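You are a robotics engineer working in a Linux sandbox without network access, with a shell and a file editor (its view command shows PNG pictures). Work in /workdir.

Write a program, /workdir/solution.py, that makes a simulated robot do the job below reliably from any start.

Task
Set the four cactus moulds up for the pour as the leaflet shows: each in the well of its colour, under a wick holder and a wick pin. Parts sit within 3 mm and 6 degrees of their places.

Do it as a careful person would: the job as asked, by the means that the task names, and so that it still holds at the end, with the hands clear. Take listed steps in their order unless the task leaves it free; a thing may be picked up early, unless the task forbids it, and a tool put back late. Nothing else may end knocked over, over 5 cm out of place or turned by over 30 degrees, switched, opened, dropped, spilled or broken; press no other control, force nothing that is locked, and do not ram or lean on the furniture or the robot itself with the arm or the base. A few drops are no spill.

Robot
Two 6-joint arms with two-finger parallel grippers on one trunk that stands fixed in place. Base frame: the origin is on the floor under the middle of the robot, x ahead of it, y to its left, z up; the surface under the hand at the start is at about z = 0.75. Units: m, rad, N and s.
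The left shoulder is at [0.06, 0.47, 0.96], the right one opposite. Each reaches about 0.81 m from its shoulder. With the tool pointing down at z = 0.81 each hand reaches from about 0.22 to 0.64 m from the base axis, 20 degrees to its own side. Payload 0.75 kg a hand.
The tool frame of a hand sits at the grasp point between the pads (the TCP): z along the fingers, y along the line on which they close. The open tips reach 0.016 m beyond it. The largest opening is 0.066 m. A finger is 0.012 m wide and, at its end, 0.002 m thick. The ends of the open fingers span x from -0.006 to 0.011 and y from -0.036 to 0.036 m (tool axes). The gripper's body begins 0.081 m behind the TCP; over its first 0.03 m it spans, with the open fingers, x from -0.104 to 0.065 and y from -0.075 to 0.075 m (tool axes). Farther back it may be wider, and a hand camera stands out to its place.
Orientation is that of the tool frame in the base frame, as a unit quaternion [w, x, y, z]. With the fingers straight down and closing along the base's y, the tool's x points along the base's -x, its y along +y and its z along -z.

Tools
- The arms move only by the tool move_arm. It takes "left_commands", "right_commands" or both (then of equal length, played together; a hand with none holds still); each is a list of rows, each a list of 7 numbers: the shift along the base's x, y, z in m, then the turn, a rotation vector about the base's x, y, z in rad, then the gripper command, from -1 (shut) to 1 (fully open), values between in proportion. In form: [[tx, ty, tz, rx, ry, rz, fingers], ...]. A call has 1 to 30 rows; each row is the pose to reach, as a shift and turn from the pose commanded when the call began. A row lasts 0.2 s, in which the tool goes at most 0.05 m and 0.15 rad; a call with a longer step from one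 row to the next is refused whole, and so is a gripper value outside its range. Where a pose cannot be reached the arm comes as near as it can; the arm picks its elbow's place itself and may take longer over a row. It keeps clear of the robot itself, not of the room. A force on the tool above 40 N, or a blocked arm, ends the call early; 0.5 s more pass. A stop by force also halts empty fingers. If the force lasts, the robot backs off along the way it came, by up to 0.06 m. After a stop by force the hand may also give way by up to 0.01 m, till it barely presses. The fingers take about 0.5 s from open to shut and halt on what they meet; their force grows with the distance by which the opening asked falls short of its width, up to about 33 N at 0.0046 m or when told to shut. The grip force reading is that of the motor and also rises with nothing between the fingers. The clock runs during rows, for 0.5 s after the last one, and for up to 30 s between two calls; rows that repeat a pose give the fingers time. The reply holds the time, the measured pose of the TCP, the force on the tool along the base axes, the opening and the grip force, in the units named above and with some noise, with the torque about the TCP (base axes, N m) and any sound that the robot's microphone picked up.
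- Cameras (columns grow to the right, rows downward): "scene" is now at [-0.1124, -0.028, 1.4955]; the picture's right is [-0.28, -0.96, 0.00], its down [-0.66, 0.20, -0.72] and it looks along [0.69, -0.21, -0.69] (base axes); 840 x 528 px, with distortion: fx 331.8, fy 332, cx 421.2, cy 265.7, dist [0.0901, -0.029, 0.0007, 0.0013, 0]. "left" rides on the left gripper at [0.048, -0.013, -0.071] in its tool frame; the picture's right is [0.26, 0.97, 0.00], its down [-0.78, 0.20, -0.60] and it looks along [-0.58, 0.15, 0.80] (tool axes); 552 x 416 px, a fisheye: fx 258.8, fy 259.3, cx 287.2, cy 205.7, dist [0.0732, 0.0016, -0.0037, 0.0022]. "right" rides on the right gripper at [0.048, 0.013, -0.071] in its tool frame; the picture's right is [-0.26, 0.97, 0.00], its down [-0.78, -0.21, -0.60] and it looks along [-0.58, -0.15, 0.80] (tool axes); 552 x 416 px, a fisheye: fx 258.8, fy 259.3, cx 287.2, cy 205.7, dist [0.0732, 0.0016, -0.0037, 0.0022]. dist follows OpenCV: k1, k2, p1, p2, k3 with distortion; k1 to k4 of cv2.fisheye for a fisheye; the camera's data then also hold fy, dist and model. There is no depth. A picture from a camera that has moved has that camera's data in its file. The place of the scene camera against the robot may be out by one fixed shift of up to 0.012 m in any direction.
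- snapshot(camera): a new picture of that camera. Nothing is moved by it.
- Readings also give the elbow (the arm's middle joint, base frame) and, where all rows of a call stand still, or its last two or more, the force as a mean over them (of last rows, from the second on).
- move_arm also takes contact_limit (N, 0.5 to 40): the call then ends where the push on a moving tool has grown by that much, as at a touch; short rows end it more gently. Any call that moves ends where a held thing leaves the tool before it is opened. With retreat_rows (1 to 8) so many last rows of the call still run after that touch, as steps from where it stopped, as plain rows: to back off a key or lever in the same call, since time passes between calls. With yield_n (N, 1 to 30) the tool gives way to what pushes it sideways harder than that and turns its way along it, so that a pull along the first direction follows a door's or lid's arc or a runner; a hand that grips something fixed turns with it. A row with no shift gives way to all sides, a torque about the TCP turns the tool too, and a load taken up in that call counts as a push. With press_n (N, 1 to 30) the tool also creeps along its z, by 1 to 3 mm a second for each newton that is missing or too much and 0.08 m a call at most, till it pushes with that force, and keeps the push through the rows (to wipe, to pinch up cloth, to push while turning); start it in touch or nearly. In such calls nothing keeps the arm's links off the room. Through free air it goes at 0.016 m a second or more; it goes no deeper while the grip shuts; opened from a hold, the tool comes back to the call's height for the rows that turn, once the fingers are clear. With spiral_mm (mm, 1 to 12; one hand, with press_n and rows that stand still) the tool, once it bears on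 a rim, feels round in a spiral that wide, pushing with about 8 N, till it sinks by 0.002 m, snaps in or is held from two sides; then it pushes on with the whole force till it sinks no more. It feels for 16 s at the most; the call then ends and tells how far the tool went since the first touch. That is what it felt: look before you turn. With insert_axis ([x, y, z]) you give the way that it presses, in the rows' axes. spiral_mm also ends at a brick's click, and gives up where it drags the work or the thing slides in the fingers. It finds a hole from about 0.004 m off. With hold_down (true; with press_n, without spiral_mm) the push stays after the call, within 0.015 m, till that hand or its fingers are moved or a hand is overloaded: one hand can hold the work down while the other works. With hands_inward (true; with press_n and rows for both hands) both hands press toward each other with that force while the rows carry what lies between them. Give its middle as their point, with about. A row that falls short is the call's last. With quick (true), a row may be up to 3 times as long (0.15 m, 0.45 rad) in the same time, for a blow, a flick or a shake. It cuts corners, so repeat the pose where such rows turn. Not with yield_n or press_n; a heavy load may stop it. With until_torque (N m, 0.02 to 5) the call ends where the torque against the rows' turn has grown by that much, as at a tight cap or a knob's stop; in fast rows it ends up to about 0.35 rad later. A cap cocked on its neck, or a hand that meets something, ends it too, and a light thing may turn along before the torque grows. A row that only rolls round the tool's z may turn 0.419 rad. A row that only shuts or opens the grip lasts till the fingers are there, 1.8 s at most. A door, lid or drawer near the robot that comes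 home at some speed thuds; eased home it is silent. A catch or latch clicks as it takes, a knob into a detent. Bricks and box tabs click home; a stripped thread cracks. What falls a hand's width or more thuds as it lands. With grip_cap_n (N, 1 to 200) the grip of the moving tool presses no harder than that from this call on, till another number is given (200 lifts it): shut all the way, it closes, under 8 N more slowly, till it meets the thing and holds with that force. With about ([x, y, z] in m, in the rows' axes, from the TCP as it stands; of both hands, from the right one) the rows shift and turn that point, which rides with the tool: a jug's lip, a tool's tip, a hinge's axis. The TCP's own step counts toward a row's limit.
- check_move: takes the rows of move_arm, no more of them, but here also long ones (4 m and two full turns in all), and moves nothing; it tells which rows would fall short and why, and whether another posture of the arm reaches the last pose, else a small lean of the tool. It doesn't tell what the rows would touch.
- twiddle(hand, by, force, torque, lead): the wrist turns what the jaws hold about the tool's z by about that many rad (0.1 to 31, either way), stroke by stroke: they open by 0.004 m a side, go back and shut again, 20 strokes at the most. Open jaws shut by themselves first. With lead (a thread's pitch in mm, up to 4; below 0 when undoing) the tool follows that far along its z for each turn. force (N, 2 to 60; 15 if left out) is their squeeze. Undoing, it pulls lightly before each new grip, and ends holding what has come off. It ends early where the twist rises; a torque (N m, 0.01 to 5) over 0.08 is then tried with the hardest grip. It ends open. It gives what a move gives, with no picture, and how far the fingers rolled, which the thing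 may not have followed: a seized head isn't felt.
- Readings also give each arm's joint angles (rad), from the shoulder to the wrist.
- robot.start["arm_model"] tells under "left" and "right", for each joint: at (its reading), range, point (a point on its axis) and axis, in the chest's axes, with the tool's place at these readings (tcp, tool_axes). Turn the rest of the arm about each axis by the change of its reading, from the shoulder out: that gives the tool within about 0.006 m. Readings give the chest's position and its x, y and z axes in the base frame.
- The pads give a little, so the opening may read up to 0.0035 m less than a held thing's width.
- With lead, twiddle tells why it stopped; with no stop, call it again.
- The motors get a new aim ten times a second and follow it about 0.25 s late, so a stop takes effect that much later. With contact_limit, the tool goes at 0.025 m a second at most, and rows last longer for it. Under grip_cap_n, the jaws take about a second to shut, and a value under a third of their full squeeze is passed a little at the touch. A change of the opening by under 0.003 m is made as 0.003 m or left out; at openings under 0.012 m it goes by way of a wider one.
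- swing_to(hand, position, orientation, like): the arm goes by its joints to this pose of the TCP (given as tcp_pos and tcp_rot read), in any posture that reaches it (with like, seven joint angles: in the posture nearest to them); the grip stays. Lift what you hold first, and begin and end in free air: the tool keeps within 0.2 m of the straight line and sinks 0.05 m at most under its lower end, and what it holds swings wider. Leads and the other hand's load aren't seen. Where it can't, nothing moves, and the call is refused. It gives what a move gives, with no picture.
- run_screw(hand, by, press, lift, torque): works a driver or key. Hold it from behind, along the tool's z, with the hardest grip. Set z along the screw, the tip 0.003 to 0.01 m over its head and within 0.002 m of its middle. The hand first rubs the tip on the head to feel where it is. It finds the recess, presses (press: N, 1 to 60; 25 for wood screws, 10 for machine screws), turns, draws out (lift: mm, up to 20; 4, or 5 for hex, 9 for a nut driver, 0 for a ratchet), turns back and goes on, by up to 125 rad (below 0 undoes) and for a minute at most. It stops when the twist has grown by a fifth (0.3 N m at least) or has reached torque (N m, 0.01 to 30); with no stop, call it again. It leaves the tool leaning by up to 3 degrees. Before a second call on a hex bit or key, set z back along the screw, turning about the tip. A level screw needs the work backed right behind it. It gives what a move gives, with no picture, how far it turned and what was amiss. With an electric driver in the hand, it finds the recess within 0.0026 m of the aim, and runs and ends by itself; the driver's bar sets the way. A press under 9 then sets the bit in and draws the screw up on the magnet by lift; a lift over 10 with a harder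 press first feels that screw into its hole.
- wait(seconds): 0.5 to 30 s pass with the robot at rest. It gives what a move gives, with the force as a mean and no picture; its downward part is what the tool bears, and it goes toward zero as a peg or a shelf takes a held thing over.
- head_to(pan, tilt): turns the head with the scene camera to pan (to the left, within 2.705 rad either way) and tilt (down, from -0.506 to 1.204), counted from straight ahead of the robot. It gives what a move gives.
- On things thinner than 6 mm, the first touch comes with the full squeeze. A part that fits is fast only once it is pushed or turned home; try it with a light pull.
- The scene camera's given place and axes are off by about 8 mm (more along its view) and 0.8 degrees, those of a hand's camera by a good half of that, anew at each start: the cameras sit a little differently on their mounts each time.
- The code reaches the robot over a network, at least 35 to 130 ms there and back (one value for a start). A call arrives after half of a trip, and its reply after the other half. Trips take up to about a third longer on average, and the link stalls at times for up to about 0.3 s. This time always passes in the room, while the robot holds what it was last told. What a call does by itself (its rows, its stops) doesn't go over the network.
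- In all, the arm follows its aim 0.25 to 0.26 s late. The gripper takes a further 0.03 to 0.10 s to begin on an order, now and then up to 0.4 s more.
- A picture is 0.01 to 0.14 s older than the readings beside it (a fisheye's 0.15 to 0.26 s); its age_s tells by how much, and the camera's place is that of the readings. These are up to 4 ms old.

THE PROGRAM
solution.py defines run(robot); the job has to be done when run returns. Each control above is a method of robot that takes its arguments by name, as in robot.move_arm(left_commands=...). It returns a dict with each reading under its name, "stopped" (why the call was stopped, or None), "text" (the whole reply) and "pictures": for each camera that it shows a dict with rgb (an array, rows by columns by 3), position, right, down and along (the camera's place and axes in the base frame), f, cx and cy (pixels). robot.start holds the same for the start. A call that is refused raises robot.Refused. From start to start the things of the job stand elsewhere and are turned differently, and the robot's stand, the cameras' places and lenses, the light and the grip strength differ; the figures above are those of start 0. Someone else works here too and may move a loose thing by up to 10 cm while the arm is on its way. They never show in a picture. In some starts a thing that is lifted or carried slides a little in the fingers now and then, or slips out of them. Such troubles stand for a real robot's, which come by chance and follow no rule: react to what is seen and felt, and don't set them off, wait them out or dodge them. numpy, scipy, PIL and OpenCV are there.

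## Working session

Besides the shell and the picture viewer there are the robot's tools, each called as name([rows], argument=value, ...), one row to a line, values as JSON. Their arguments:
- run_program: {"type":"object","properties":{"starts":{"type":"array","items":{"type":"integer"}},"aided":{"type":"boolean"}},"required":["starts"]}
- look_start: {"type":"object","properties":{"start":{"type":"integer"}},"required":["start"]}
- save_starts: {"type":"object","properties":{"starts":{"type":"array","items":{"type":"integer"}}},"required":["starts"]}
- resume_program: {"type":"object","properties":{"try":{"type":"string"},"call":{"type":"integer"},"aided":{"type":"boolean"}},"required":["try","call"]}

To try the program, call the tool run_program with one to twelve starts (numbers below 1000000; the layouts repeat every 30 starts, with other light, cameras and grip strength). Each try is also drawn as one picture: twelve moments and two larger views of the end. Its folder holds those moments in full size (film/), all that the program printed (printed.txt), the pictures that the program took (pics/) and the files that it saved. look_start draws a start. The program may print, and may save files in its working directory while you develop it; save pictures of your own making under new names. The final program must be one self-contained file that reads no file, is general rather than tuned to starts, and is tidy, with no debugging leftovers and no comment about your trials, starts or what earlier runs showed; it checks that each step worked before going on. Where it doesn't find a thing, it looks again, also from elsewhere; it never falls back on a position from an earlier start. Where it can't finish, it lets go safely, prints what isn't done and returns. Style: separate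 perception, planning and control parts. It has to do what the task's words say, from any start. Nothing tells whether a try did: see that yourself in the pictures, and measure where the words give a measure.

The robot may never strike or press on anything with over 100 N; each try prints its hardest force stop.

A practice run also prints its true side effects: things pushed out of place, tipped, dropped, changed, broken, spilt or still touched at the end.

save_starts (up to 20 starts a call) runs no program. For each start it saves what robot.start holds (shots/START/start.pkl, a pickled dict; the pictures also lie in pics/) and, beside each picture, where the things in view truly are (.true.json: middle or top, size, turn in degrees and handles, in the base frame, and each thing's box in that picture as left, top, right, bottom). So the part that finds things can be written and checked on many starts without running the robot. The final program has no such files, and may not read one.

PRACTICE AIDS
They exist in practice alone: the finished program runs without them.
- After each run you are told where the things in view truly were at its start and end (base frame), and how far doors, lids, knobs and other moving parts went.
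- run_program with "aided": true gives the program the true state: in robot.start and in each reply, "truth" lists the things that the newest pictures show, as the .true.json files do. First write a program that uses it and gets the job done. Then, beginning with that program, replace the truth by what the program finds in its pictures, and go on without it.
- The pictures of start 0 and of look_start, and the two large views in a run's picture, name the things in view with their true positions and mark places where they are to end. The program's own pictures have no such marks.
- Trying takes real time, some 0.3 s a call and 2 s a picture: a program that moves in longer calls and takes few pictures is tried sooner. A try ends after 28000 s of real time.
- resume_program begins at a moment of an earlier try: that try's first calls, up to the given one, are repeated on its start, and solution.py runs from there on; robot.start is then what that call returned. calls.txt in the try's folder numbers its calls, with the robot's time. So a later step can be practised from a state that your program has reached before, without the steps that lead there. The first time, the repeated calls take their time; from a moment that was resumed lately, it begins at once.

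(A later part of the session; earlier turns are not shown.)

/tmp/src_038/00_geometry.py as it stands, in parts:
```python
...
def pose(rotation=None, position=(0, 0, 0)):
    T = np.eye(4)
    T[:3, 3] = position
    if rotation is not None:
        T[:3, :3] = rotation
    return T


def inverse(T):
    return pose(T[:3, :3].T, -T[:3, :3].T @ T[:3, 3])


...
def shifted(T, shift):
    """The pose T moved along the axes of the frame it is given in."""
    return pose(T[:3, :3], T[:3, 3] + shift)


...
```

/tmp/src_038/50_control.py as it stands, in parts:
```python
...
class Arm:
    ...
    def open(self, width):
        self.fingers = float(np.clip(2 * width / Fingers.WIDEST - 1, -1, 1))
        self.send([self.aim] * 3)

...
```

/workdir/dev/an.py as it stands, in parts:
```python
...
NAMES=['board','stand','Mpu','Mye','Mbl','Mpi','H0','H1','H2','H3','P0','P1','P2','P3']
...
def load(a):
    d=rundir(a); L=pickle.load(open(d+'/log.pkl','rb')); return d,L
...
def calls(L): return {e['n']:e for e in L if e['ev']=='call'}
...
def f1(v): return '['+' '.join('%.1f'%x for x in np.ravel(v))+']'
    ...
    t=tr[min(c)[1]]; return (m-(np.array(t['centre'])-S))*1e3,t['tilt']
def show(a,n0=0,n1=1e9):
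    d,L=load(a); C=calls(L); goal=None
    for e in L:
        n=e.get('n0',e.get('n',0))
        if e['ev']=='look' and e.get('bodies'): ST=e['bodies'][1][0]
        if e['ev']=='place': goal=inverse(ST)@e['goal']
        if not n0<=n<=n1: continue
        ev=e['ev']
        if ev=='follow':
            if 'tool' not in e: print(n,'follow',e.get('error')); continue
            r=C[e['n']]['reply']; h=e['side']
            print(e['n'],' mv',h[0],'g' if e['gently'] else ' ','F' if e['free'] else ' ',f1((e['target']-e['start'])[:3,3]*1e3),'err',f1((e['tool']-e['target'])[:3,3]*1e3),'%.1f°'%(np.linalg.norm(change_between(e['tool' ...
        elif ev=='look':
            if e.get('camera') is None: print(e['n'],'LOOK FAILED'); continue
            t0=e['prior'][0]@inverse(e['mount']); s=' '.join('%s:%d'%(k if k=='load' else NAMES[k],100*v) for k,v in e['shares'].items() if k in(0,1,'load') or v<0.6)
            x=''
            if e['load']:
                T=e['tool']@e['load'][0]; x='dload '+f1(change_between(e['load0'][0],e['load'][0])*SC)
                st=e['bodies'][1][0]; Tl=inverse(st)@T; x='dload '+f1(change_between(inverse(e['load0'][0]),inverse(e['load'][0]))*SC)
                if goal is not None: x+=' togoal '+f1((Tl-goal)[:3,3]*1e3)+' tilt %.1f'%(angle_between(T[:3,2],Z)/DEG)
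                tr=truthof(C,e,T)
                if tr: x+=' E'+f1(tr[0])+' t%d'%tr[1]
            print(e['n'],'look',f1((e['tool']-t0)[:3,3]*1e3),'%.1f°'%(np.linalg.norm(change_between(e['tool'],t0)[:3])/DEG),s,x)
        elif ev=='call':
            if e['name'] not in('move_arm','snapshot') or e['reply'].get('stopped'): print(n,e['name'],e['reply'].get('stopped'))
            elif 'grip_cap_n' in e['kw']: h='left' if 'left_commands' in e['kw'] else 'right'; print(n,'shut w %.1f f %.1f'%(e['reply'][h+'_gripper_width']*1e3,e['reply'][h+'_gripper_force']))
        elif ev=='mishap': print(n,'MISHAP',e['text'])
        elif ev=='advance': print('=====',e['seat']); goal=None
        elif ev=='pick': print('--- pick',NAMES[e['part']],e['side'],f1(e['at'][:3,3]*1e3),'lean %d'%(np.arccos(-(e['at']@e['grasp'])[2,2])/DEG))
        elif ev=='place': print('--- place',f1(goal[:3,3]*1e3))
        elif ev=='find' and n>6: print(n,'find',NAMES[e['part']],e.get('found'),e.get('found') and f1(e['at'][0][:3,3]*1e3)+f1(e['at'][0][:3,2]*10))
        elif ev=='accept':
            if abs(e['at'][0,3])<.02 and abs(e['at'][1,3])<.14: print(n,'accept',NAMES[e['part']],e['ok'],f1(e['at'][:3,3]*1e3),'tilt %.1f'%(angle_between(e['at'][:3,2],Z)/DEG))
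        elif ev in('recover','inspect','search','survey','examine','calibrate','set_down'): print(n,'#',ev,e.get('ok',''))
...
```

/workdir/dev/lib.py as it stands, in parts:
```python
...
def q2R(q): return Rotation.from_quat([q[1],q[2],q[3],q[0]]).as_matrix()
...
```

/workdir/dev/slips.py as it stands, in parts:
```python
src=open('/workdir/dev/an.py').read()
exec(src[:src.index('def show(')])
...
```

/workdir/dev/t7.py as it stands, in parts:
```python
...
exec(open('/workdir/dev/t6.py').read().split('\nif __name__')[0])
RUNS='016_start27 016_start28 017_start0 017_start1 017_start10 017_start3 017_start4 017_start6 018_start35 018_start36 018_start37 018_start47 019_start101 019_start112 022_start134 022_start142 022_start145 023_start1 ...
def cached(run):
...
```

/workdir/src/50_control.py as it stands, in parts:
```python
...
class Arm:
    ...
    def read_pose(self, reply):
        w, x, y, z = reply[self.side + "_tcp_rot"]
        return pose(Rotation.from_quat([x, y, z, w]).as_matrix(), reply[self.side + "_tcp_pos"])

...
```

View /workdir/v/a.png

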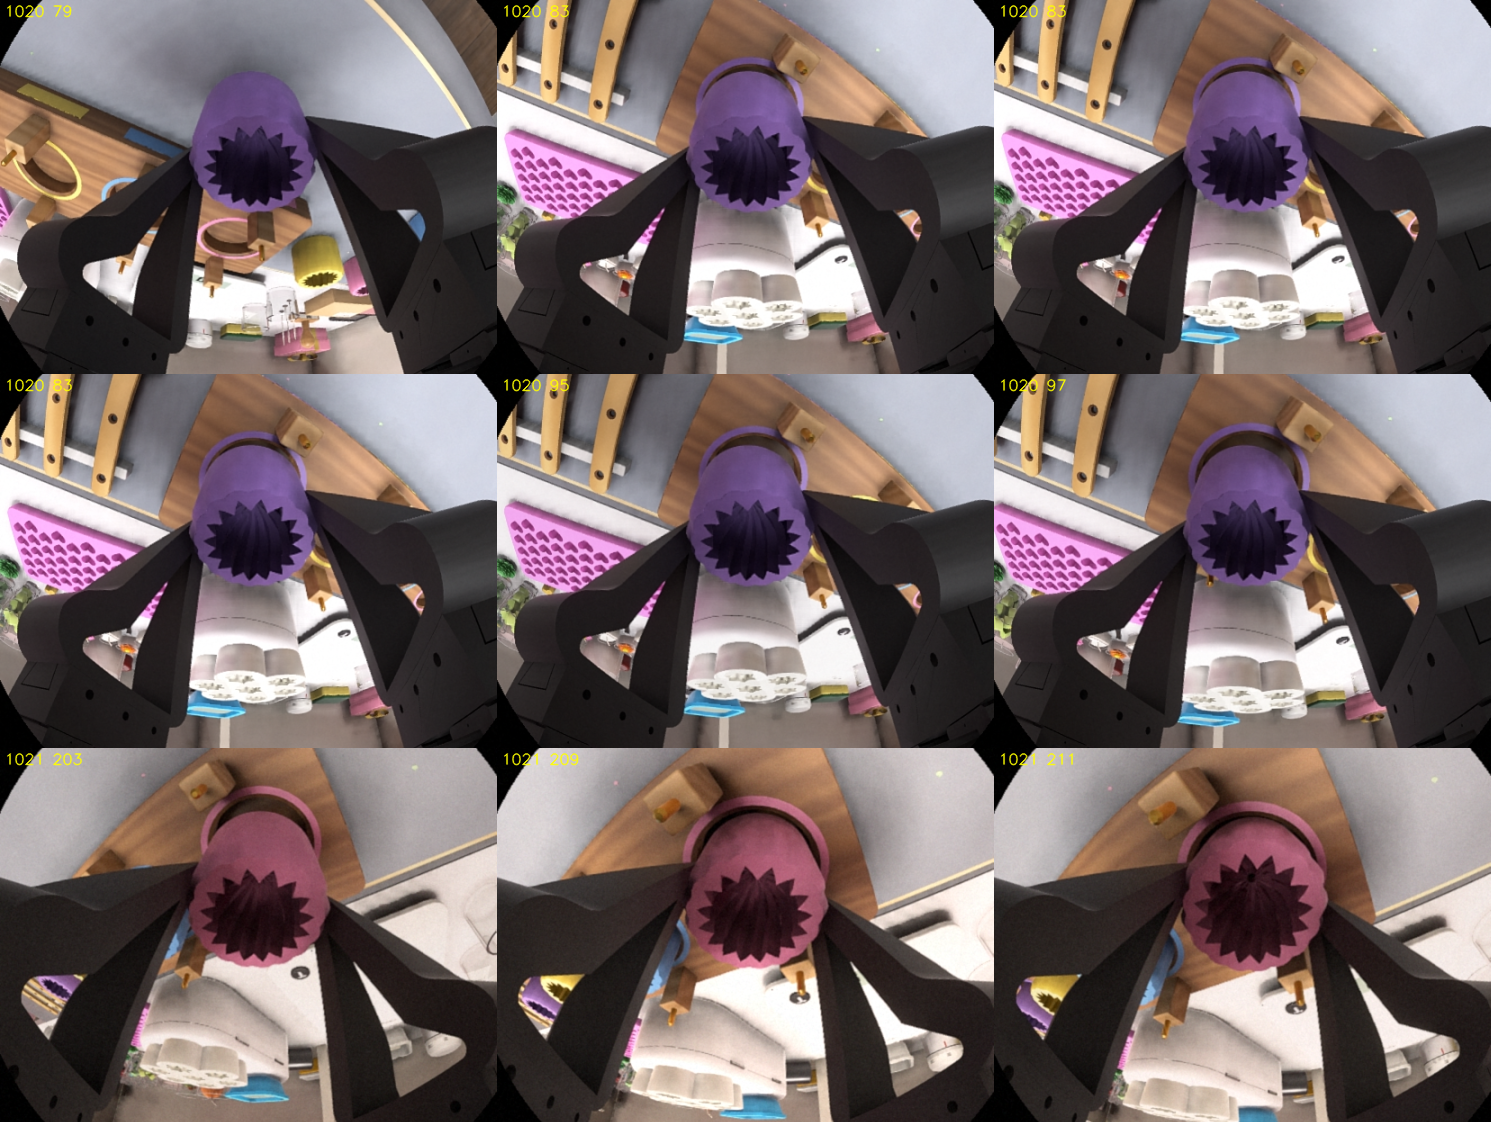

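```bash
cd /workdir; cat src/35_eyes.py
```

```text
class Calibration:
    """Takes an arm's readings to the true poses of its tool and camera.

    A Kalman filter learns from every picture an offset of each joint, a shift of the whole arm,
    and a small slack of the tool that holds only near the present posture.
    """
    OFFSETS, SHIFT, SLACK = np.array([20, 25, 30, 55, 40, 55]) * 1e-3, np.array([15, 15, 6]) * MM, spread(0.25, 0.9)

    def __init__(self, kinematics, mount):
        self.kinematics, self.mount = kinematics, mount
        self.state = np.zeros(15)
        self.doubt = block_diag(np.diag(self.OFFSETS ** 2), np.diag(self.SHIFT ** 2), self.SLACK)

    def model(self, joints):
        """The tool's true pose, and how it changes with the state."""
        T, jacobian = self.kinematics.forward(joints + self.state[:6])
        slope = np.hstack([jacobian, np.vstack([np.zeros((3, 3)), T[:3, :3].T]), np.eye(6)])
        return nudged(shifted(T, self.state[6:9]), self.state[9:]), slope

    def tool(self, joints):
        return self.model(joints)[0]

    def tool_doubt(self, joints):
        slope = self.model(joints)[1]
        return slope @ self.doubt @ slope.T

    def camera(self, joints):
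        return self.tool(joints) @ self.mount, reframed(self.tool_doubt(joints), inverse(self.mount))

    def nominal(self, tools):
        return pose(None, -self.state[6:9]) @ tools @ inverse(nudged(np.eye(4), self.state[9:]))

    def postures(self, tools):
        joints, stretch = self.kinematics.postures(self.nominal(tools))
        return joints - self.state[:6], stretch

    def joints(self, tool, near):
        """The readings at which the tool truly has this pose, or None."""
        joints = self.kinematics.solve(self.nominal(tool), near + self.state[:6])
        return None if joints is None else joints - self.state[:6]

    def moved(self, change):
        keep = np.r_[np.ones(9), np.full(6, np.exp(-np.linalg.norm(change) / 0.5))]
        self.state *= keep
        self.doubt *= np.outer(keep, keep)
        self.loosen((1 - keep[-1] ** 2) * self.SLACK + spread(0.03, 0.12))

    def loosen(self, doubt):
        self.doubt[9:, 9:] += doubt

    def learn(self, joints, camera, doubt):
        """Takes in the camera's pose and covariance after a fit that had this filter as its prior."""
        for _ in range(3):
            tool, slope = self.model(joints)
            gain = self.doubt @ slope.T @ np.linalg.inv(slope @ self.doubt @ slope.T)
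            self.state += gain @ change_between(tool, camera @ inverse(self.mount))
        self.doubt -= gain @ (slope @ self.doubt @ slope.T - reframed(doubt, self.mount)) @ gain.T
        self.loosen(spread(0.05, 0.15))


class Eyes:
    """Takes pictures, and keeps the scene, the arms' calibrations and the held part's pose true to them."""

    def __init__(self, robot, scene):
        self.robot, self.scene = robot, scene
        self.head = None            # the head camera's true pose, once it has found the stand

    def picture(self, camera):
        return View(self.robot.snapshot(camera=camera)["pictures"][camera])

    def survey(self):
        """A look from the head, which finds the stand anew if it has moved; None if the stand doesn't show."""
        scene, view = self.scene, self.picture("scene")
        if self.head is None:
            self.head = camera = scene.find_stand(view, view.read, HEAD_DOUBT)
        else:
            kit = fit(view, self.head, STILL_DOUBT, scene.placed())
            moved = min(share_matched([one]) for one in kit.bodies[:2]) < 0.7
            camera = scene.find_stand(view, self.head, STILL_DOUBT) if moved else kit.camera
        if camera is None:
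            return None
        bodies = scene.placed()
        for body, one in zip(bodies[2:], fit(view, camera, None, bodies).bodies[2:]):
            if one.sought >= 20 and one.matched < 0.3 * one.sought and body not in scene.seated.values():
                scene.lose(body)
        return Sight(view, camera)

    def find_mount(self, arm, view):
        """Finds how the camera sits on the hand, from where the fingers show.  Tells whether it could."""
        result = locate_camera(view, arm.calibration.mount, spread(0.35, 4), [Body(Fingers(arm.width), np.eye(4))])
        if share_matched(result.bodies) < 0.6:
            return False
        arm.calibration.mount = result.camera
        return True

    def look(self, arm, view=None):
        """A look with a hand's camera; None if the picture doesn't show where that camera is."""
        view = view or self.picture(arm.side)
        calibration, bodies = arm.calibration, self.scene.placed()
        fingers = Body(Fingers(arm.width), inverse(calibration.mount))
        riders = [fingers] + carried([arm.load] if arm.load else [], fingers.at)
        camera, doubt = calibration.camera(arm.joints)
        result = fit(view, camera, doubt, bodies, riders)
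        telling = sum(one.sought for one in result.bodies) > 60       # a few edges may match, or fail to, by chance
        if telling and share_matched(result.bodies) < 0.68:
            extra = spread(0.7, 3)
            wide = locate_camera(view, camera, doubt + extra, bodies, riders)
            gained = sum(new.matched - old.matched for new, old in zip(wide.bodies, result.bodies))
            if (gained > 18 and share_matched(wide.bodies) > share_matched(result.bodies) + 0.05
                    and share_matched(wide.bodies[:2]) > share_matched(result.bodies[:2]) - 0.15):
                calibration.loosen(reframed(extra, calibration.mount))
                result = fit(view, camera, doubt + extra, bodies, riders, {"camera": wide.camera}, (2.5, 1.5, 1.5))
        if telling and share_matched(result.bodies) < 0.45 and share_matched(result.bodies[:2]) < 0.7:
            return None
        calibration.learn(arm.joints, result.camera, result.doubt)
        shares, absent = {}, []
        for body, one in zip(bodies, result.bodies):
            if one.sought >= 12:
                shares[body] = one.matched / one.sought
                if body.doubt is not None and shares[body] > 0.5:
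                    body.at, body.doubt = one.at, one.doubt + level_doubt(one.at, [0.01, 0.01, 0.2], [0.3, 0.3, 0.01])
                elif one.sought >= (30 if isinstance(body.shape, Pin) else 60) and shares[body] < 0.2:
                    absent.append(body)
        self.scene.follow_stand()
        if arm.load:
            shares[arm.load] = self.follow_load(arm, view, result.camera, fingers)
        return Sight(view, result.camera, riders, shares, absent)

    def follow_load(self, arm, view, camera, fingers):
        """Measures how the held part sits between the fingers, and gives the share of its edges that matched.

        It counts as having slid only where that fits the picture clearly better.  Sunk out of sight, it isn't judged.
        """
        load, mount = arm.load, arm.calibration.mount
        shape, seen = load.shape, load.bias @ load.at
        blockers = [fingers] + carried(self.scene.placed(), inverse(camera))
        pinch = inverse(load.at) @ pose(None, Fingers.TIP - Z * 5 * MM)
        steady = load.doubt + reframed(spread([0.1, 0.3, 0.1], [0.15, 0.05, 0.15]), pinch)
        result = fit(view, mount, None, [Body(shape, seen, steady)], blockers, None, (3, 2, 1.5, 1.5)).bodies[0]
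        if result.sought < 25:
            return 1
        loose = steady + reframed(spread([0.1, 10, 0.1], [4, 0.05, 4]), pinch)
        if isinstance(shape, Mould):
            loose += spread([1, 1, 6], [0.5, 0.5, 0])
        elif isinstance(shape, Holder):
            loose += spread([4, 0, 0.3], [0, 0.3, 0])
        slid = locate_body(view, mount, Body(shape, seen, loose), blockers)
        if isinstance(shape, Pin) and slid.score > result.score + 2:
            slid = locate_swung(view, mount, Body(shape, slid.at), pose(inverse(slid.at)[:3, :3], shape.middle), blockers)
        if slid.score > result.score + 2 + 0.04 * result.sought:
            result = slid
        if share_matched([result]) > 0.45:
            load.at, load.doubt = inverse(load.bias) @ result.at, result.doubt
        return share_matched([result])

    def gauge_load(self, arm, resting):
        """Learns the bias of the last look at a held part that still has the height and tilt of this resting pose.

        One picture tells a part's distance and tilt less exactly than its support does.
        """
        load, tool = arm.load, arm.tool
        seen, eye = tool @ load.at, transform(tool, arm.calibration.mount[:3, 3])
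        ray = transform(seen, load.shape.middle) - eye
        middle = eye + ray * (transform(resting, load.shape.middle) - eye)[2] / ray[2]
        R = turn(np.cross(seen[:3, 2], resting[:3, 2])) @ seen[:3, :3]
        if np.linalg.norm(middle - eye - ray) < 4 * MM and angle_between(seen[:3, 2], resting[:3, 2]) < 3 * DEG:
            at = inverse(tool) @ pose(R, middle - R @ load.shape.middle)
            load.at, load.bias = at, load.at @ inverse(at)
```

```bash
cd /workdir; export OMP_NUM_THREADS=1; cat > dev/slips2.py <<'EOF'
src=open('/workdir/dev/an.py').read()
exec(src[:src.index('def show(')])
for run,n in [('017_start1',559),('024_start58',233),('026_start279',133),('030_start337',437),('032_start510',360),('033_start567',442),('034_start601',132),('034_start614',475),('034_start627',397),('034_start627',428),('037_start774',489),('038_start812',407)]:
    d,L=load(run); C=calls(L); c=C[n]; h='left' if 'left_commands' in c['kw'] else 'right'
    look=[e for e in L if e['ev']=='look' and e['n']<n and e.get('camera') is not None][-1]
    shut=max(k for k in C if k<n and 'grip_cap_n' in C[k]['kw'])
    P=lambda k: np.array(C[k]['reply'][h+'_tcp_pos']); Q=lambda k: q2R(C[k]['reply'][h+'_tcp_rot'])
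    ST=look['bodies'][1][0]
    if not look['load']: continue
    corr=look['tool']@inverse(pose(Q(look['n']),P(look['n'])))
    foot=lambda k: (inverse(ST)@shifted(pose(corr[:3,:3]@Q(k),look['tool'][:3,3]),P(k)-P(look['n']))@look['load'][0])[:3,3]*1e3
    print(run,n,NAMES[look['held']],'foot at start',f1(foot(n-1)),'at stop',f1(foot(n)),'carried %.0f mm, %.1f s after shut'%(np.linalg.norm(P(n)-P(shut))*1e3,C[n]['reply']['t']-C[shut]['reply']['t']),'F',f1(c['reply'][h+'_force']),'w %.1f'%(c['reply'][h+'_gripper_width']*1e3))
EOF
python3 dev/slips2.py
```

```text
Traceback (most recent call last):
  File "/workdir/dev/slips2.py", line 10, in <module>
    corr=look['tool']@inverse(pose(Q(look['n']),P(look['n'])))
                                   ~^^^^^^^^^^^
  File "/workdir/dev/slips2.py", line 7, in <lambda>
    P=lambda k: np.array(C[k]['reply'][h+'_tcp_pos']); Q=lambda k: q2R(C[k]['reply'][h+'_tcp_rot'])
                                                                       ~~~~~~~~~~~~~^^^^^^^^^^^^^^
KeyError: 'right_tcp_rot'
```

```bash
cd /workdir; export OMP_NUM_THREADS=1; sed -i "s/^    corr=look/    look=dict(look,n=max(k for k in C if k<=look['n'] and C[k]['name']!='snapshot'))\n    corr=look/" dev/slips2.py; python3 dev/slips2.py
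```

```text
Traceback (most recent call last):
  File "/workdir/dev/slips2.py", line 13, in <module>
    print(run,n,NAMES[look['held']],'foot at start',f1(foot(n-1)),'at stop',f1(foot(n)),'carried %.0f mm, %.1f s after shut'%(np.linalg.norm(P(n)-P(shut))*1e3,C[n]['reply']['t']-C[shut]['reply']['t']),'F',f1(c['reply'][h+'_force']),'w %.1f'%(c['reply'][h+'_gripper_width']*1e3))
                                                       ~~~~^^^^^
  File "/workdir/dev/slips2.py", line 12, in <lambda>
    foot=lambda k: (inverse(ST)@shifted(pose(corr[:3,:3]@Q(k),look['tool'][:3,3]),P(k)-P(look['n']))@look['load'][0])[:3,3]*1e3
                                                         ~^^^
  File "/workdir/dev/slips2.py", line 7, in <lambda>
    P=lambda k: np.array(C[k]['reply'][h+'_tcp_pos']); Q=lambda k: q2R(C[k]['reply'][h+'_tcp_rot'])
                                                                       ~~~~~~~~~~~~~^^^^^^^^^^^^^^
KeyError: 'right_tcp_rot'
```

```bash
cd /workdir; export OMP_NUM_THREADS=1; sed -i "s/foot(n-1)/foot(max(k for k in C if k<n and C[k]['name']!='snapshot'))/" dev/slips2.py; python3 dev/slips2.py; sed -n 1,400p src/50_control.py
```

```text
017_start1 559 P3 foot at start [-130.1 -271.1 58.3] at stop [-39.2 -168.5 69.6] carried 152 mm, 7.3 s after shut F [-2.7 -1.2 -0.2] w 0.0
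024_start58 233 Mpi foot at start [-2.1 122.1 26.1] at stop [-1.3 120.8 28.2] carried 186 mm, 18.5 s after shut F [2.4 -3.3 0.8] w 1.4
026_start279 133 Mbl foot at start [-97.1 309.4 75.4] at stop [2.0 40.6 77.5] carried 294 mm, 10.3 s after shut F [-3.4 5.1 -1.4] w 22.2
030_start337 437 Mpi foot at start [-140.0 254.4 52.2] at stop [-140.3 254.0 116.0] carried 91 mm, 6.0 s after shut F [-1.1 1.0 -1.5] w 27.2
032_start510 360 P1 foot at start [-128.4 -170.4 74.2] at stop [-45.6 8.6 75.0] carried 208 mm, 9.7 s after shut F [1.4 0.5 1.1] w 0.0
033_start567 442 P3 foot at start [-130.4 -220.2 73.5] at stop [-34.4 -35.6 77.9] carried 219 mm, 9.6 s after shut F [1.0 -0.3 0.0] w 0.0
034_start601 132 Mbl foot at start [-100.8 305.7 26.4] at stop [-108.5 120.3 24.6] carried 186 mm, 7.3 s after shut F [0.4 -0.3 -1.2] w 18.9
034_start614 475 P1 foot at start [-131.3 -318.9 60.9] at stop [-44.7 -182.8 69.9] carried 175 mm, 9.4 s after shut F [-0.5 0.3 -0.2] w 0.2
034_start627 397 P1 foot at start [-131.1 -218.6 74.4] at stop [-59.0 -82.3 77.1] carried 169 mm, 9.2 s after shut F [1.2 -0.7 -0.4] w 0.0
034_start627 428 P1 foot at start [-138.7 -42.0 63.4] at stop [-138.9 -42.2 30.2] carried 120 mm, 9.6 s after shut F [0.6 0.2 0.1] w 0.0
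038_start812 407 P0 foot at start [-131.9 -269.8 75.0] at stop [-38.8 -98.0 77.8] carried 208 mm, 9.7 s after shut F [-1.1 -0.7 -0.7] w 0.0


# ============================================================================= control

class Mishap(Exception):
    """A step didn't go as it should."""


class Astray(Mishap):
    """The kit doesn't show where it should: it has moved, or an arm is not where it is believed to be."""


class Load(Body):
    """A held part, at its pose in the tool frame.

    bias takes that pose to the one at which it fits a picture best.  keeps_turn: it is to go into a well unturned.
    """

    def __init__(self, part, at, width):
        shape = part.shape
        if isinstance(shape, Mould):
            shape = shape.squeezed(at[1, :3], width + 2.1 * MM)        # the pads give a little
        elif isinstance(shape, Pin):
            shape = Pin(held=True)
        super().__init__(shape, at, spread(0.7, 0.7) if isinstance(shape, Pin) else spread([1.5, 1.5, 4], 1.5))
        self.part, self.origin, self.width, self.bias, self.tries = part, part.at, width, np.eye(4), 0
        self.keeps_turn = isinstance(shape, Mould) and upright(part.at)


class Softness:
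    """How far an arm's joints come to rest from their commands.

    Each joint sags under the arm's weight and stops short by its friction, against the way it last went.
    A Kalman filter corrects both from where each free move ends.
    """
    SAG = np.array([[0, 0, 0], [21, 9, 1], [0, 7, 2], [0, 0, 0], [0, 0, 6], [0, 0, 0]]) * 1e-3     # per lever
    FRICTION, FRICTION_PER_SAG = np.array([2.7, 4, 4, 3, 3, 3.5]) * 1e-3, 0.45
    DOUBT = np.array([1, 4, 3, 2, 2, 1, 0.7, 2, 2, 1, 1.5, 1.5]) * 1e-3
    SCATTER = spread(0.2, 0.6)

    def __init__(self, kinematics):
        self.kinematics = kinematics
        self.way = np.zeros(6)
        self.correction, self.doubt = np.zeros(12), np.diag(self.DOUBT ** 2)

    def moved(self, change):
        self.way += (np.sign(change) - self.way) * (1 - np.exp(-np.abs(change) / 3e-3))
        self.doubt += np.diag(self.DOUBT ** 2) * np.linalg.norm(change[:3]) * np.repeat([0.5, 0.2], 6)

    def command(self, joints):
        """The command that brings the arm to rest at these joints."""
        sag = self.SAG @ self.kinematics.levers(joints)
        friction = self.FRICTION + self.FRICTION_PER_SAG * np.abs(sag) + self.correction[6:]
        return joints - sag - self.correction[:6] + friction * self.way

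    def learn(self, asked, reached):
        slope = np.hstack([np.eye(6), -np.diag(self.way)])
        to_joints = np.linalg.pinv(self.kinematics.forward(reached)[1], 1e-3)
        noise = to_joints @ self.SCATTER @ to_joints.T + np.diag((0.7e-3 + self.FRICTION * (1 - self.way ** 2)) ** 2)
        self.doubt += np.diag(self.DOUBT ** 2) * 0.01
        gain = self.doubt @ slope.T @ np.linalg.inv(slope @ self.doubt @ slope.T + noise)
        self.correction += gain @ np.clip(reached - asked, -0.03, 0.03)
        self.doubt -= gain @ slope @ self.doubt


class Arm:
    """Drives one soft arm so that its tool truly comes to the pose asked."""
    ROW = {False: (25 * MM, 0.08), True: (4 * MM, 0.03)}    # the longest row of a brisk and of a gentle move
    EMPTY = 0.6 * MM                                        # shut fingers that read less hold nothing

    def __init__(self, robot, side):
        self.robot, self.side = robot, side
        start = robot.start
        self.kinematics = Kinematics(start["arm_model"][side], pose(np.array(start["chest axes"]).T, start["chest position"]))
        self.aim = self.read_pose(start)
        self.calibration = Calibration(self.kinematics, inverse(self.aim) @ View(start["pictures"][side]).read)
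        self.softness = Softness(self.kinematics)
        self.joints, self.fingers, self.load = self.kinematics.home, 1.0, None
        self.take(start)

    @property
    def tool(self):
        return self.calibration.tool(self.joints)

    @property
    def dropped(self):
        return self.load is not None and self.width < max(self.load.width - 8 * MM, self.EMPTY)

    def read_pose(self, reply):
        w, x, y, z = reply[self.side + "_tcp_rot"]
        return pose(Rotation.from_quat([x, y, z, w]).as_matrix(), reply[self.side + "_tcp_pos"])

    def take(self, reply):
        rough = np.array(reply[self.side + "_joint angles"])[Kinematics.USED]
        joints = self.kinematics.solve(self.read_pose(reply), rough)
        joints = rough if joints is None else joints
        self.calibration.moved(joints - self.joints)
        self.joints, self.width = joints, reply[self.side + "_gripper_width"]

    def send(self, aims, **options):
        """Plays commanded poses, a row each."""
        for first in range(0, len(aims), 30):
            some = aims[first:first + 30]
            rows = [[*(T - self.aim)[:3, 3], *turn_vector(T[:3, :3] @ self.aim[:3, :3].T), self.fingers] for T in some]
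            reply = self.robot.move_arm(**{self.side + "_commands": np.array(rows).tolist()}, **options)
            self.take(reply)
            self.aim = some[-1]
            if reply["stopped"]:
                self.aim = self.read_pose(reply)
                self.take(self.robot.wait(seconds=1.5))         # time for fingers that have lost their part to shut
                raise Mishap(f"the {self.side} arm stopped: {reply['stopped']}")
            if self.dropped:
                raise Mishap(f"the {self.side} hand has lost its part")

    def follow(self, tools, gently=False, free=True):
        """Takes the tool through these true poses.  free: it is not expected to touch anything."""
        tools = [self.tool] + list(tools)
        changes = np.array([change_between(A, B) for A, B in zip(tools, tools[1:])])
        step, angle = self.ROW[gently]
        lengths = np.maximum(np.linalg.norm(changes[:, 3:], axis=1) / step, np.linalg.norm(changes[:, :3], axis=1) / angle) + 1e-6
        ends = np.cumsum(lengths)
        count = int(1.25 * ends[-1]) + 2
        joints, aims = self.joints, []
        for share in np.arange(1, count + 1) / count:
            done = ends[-1] * (share - 0.6 * np.sin(2 * np.pi * share) / (2 * np.pi))
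            k = min(np.searchsorted(ends, done), len(ends) - 1)
            tool = nudged(tools[k], changes[k] * (1 + (done - ends[k]) / lengths[k]))
            before, joints = joints, self.calibration.joints(tool, joints)
            if joints is None:
                raise Mishap(f"a pose is out of the {self.side} arm's reach")
            self.softness.moved(joints - before)
            aims.append(self.kinematics.forward(self.softness.command(joints))[0])
        self.send(self.evened(aims) + aims[-1:] * 2, **({"contact_limit": 30} if gently else {}))
        if free:
            self.softness.learn(joints, self.joints)

    def evened(self, aims):
        """These commanded poses, with more put in where a step would be too long for a row."""
        rows = []
        for A, B in zip([self.aim] + aims, aims):
            change = change_between(A, B)
            count = int(max(np.linalg.norm(change[3:]) / 0.045, np.linalg.norm(change[:3]) / 0.135)) + 1
            rows += [nudged(A, change * (k + 1) / count) for k in range(count)]
        return rows

    def move(self, tool, gently=False, free=True):
        self.follow([tool], gently, free)

    def open(self, width):
        self.fingers = float(np.clip(2 * width / Fingers.WIDEST - 1, -1, 1))
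        self.send([self.aim] * 3)

    def shut(self, force):
        self.fingers = -1.0
        self.send([self.aim] * 6, grip_cap_n=force)

    def swing(self, aim):
        """Swings through free air to a pose as the robot reads it; this also makes the commanded pose known."""
        x, y, z, w = Rotation.from_matrix(aim[:3, :3]).as_quat()
        like = np.insert(self.kinematics.postures(aim[None])[0][0], 2, 0)
        reply = self.robot.swing_to(hand=self.side, position=aim[:3, 3].tolist(), orientation=[w, x, y, z], like=like.tolist())
        self.take(reply)
        self.aim = self.read_pose(reply) if reply["stopped"] else aim
```

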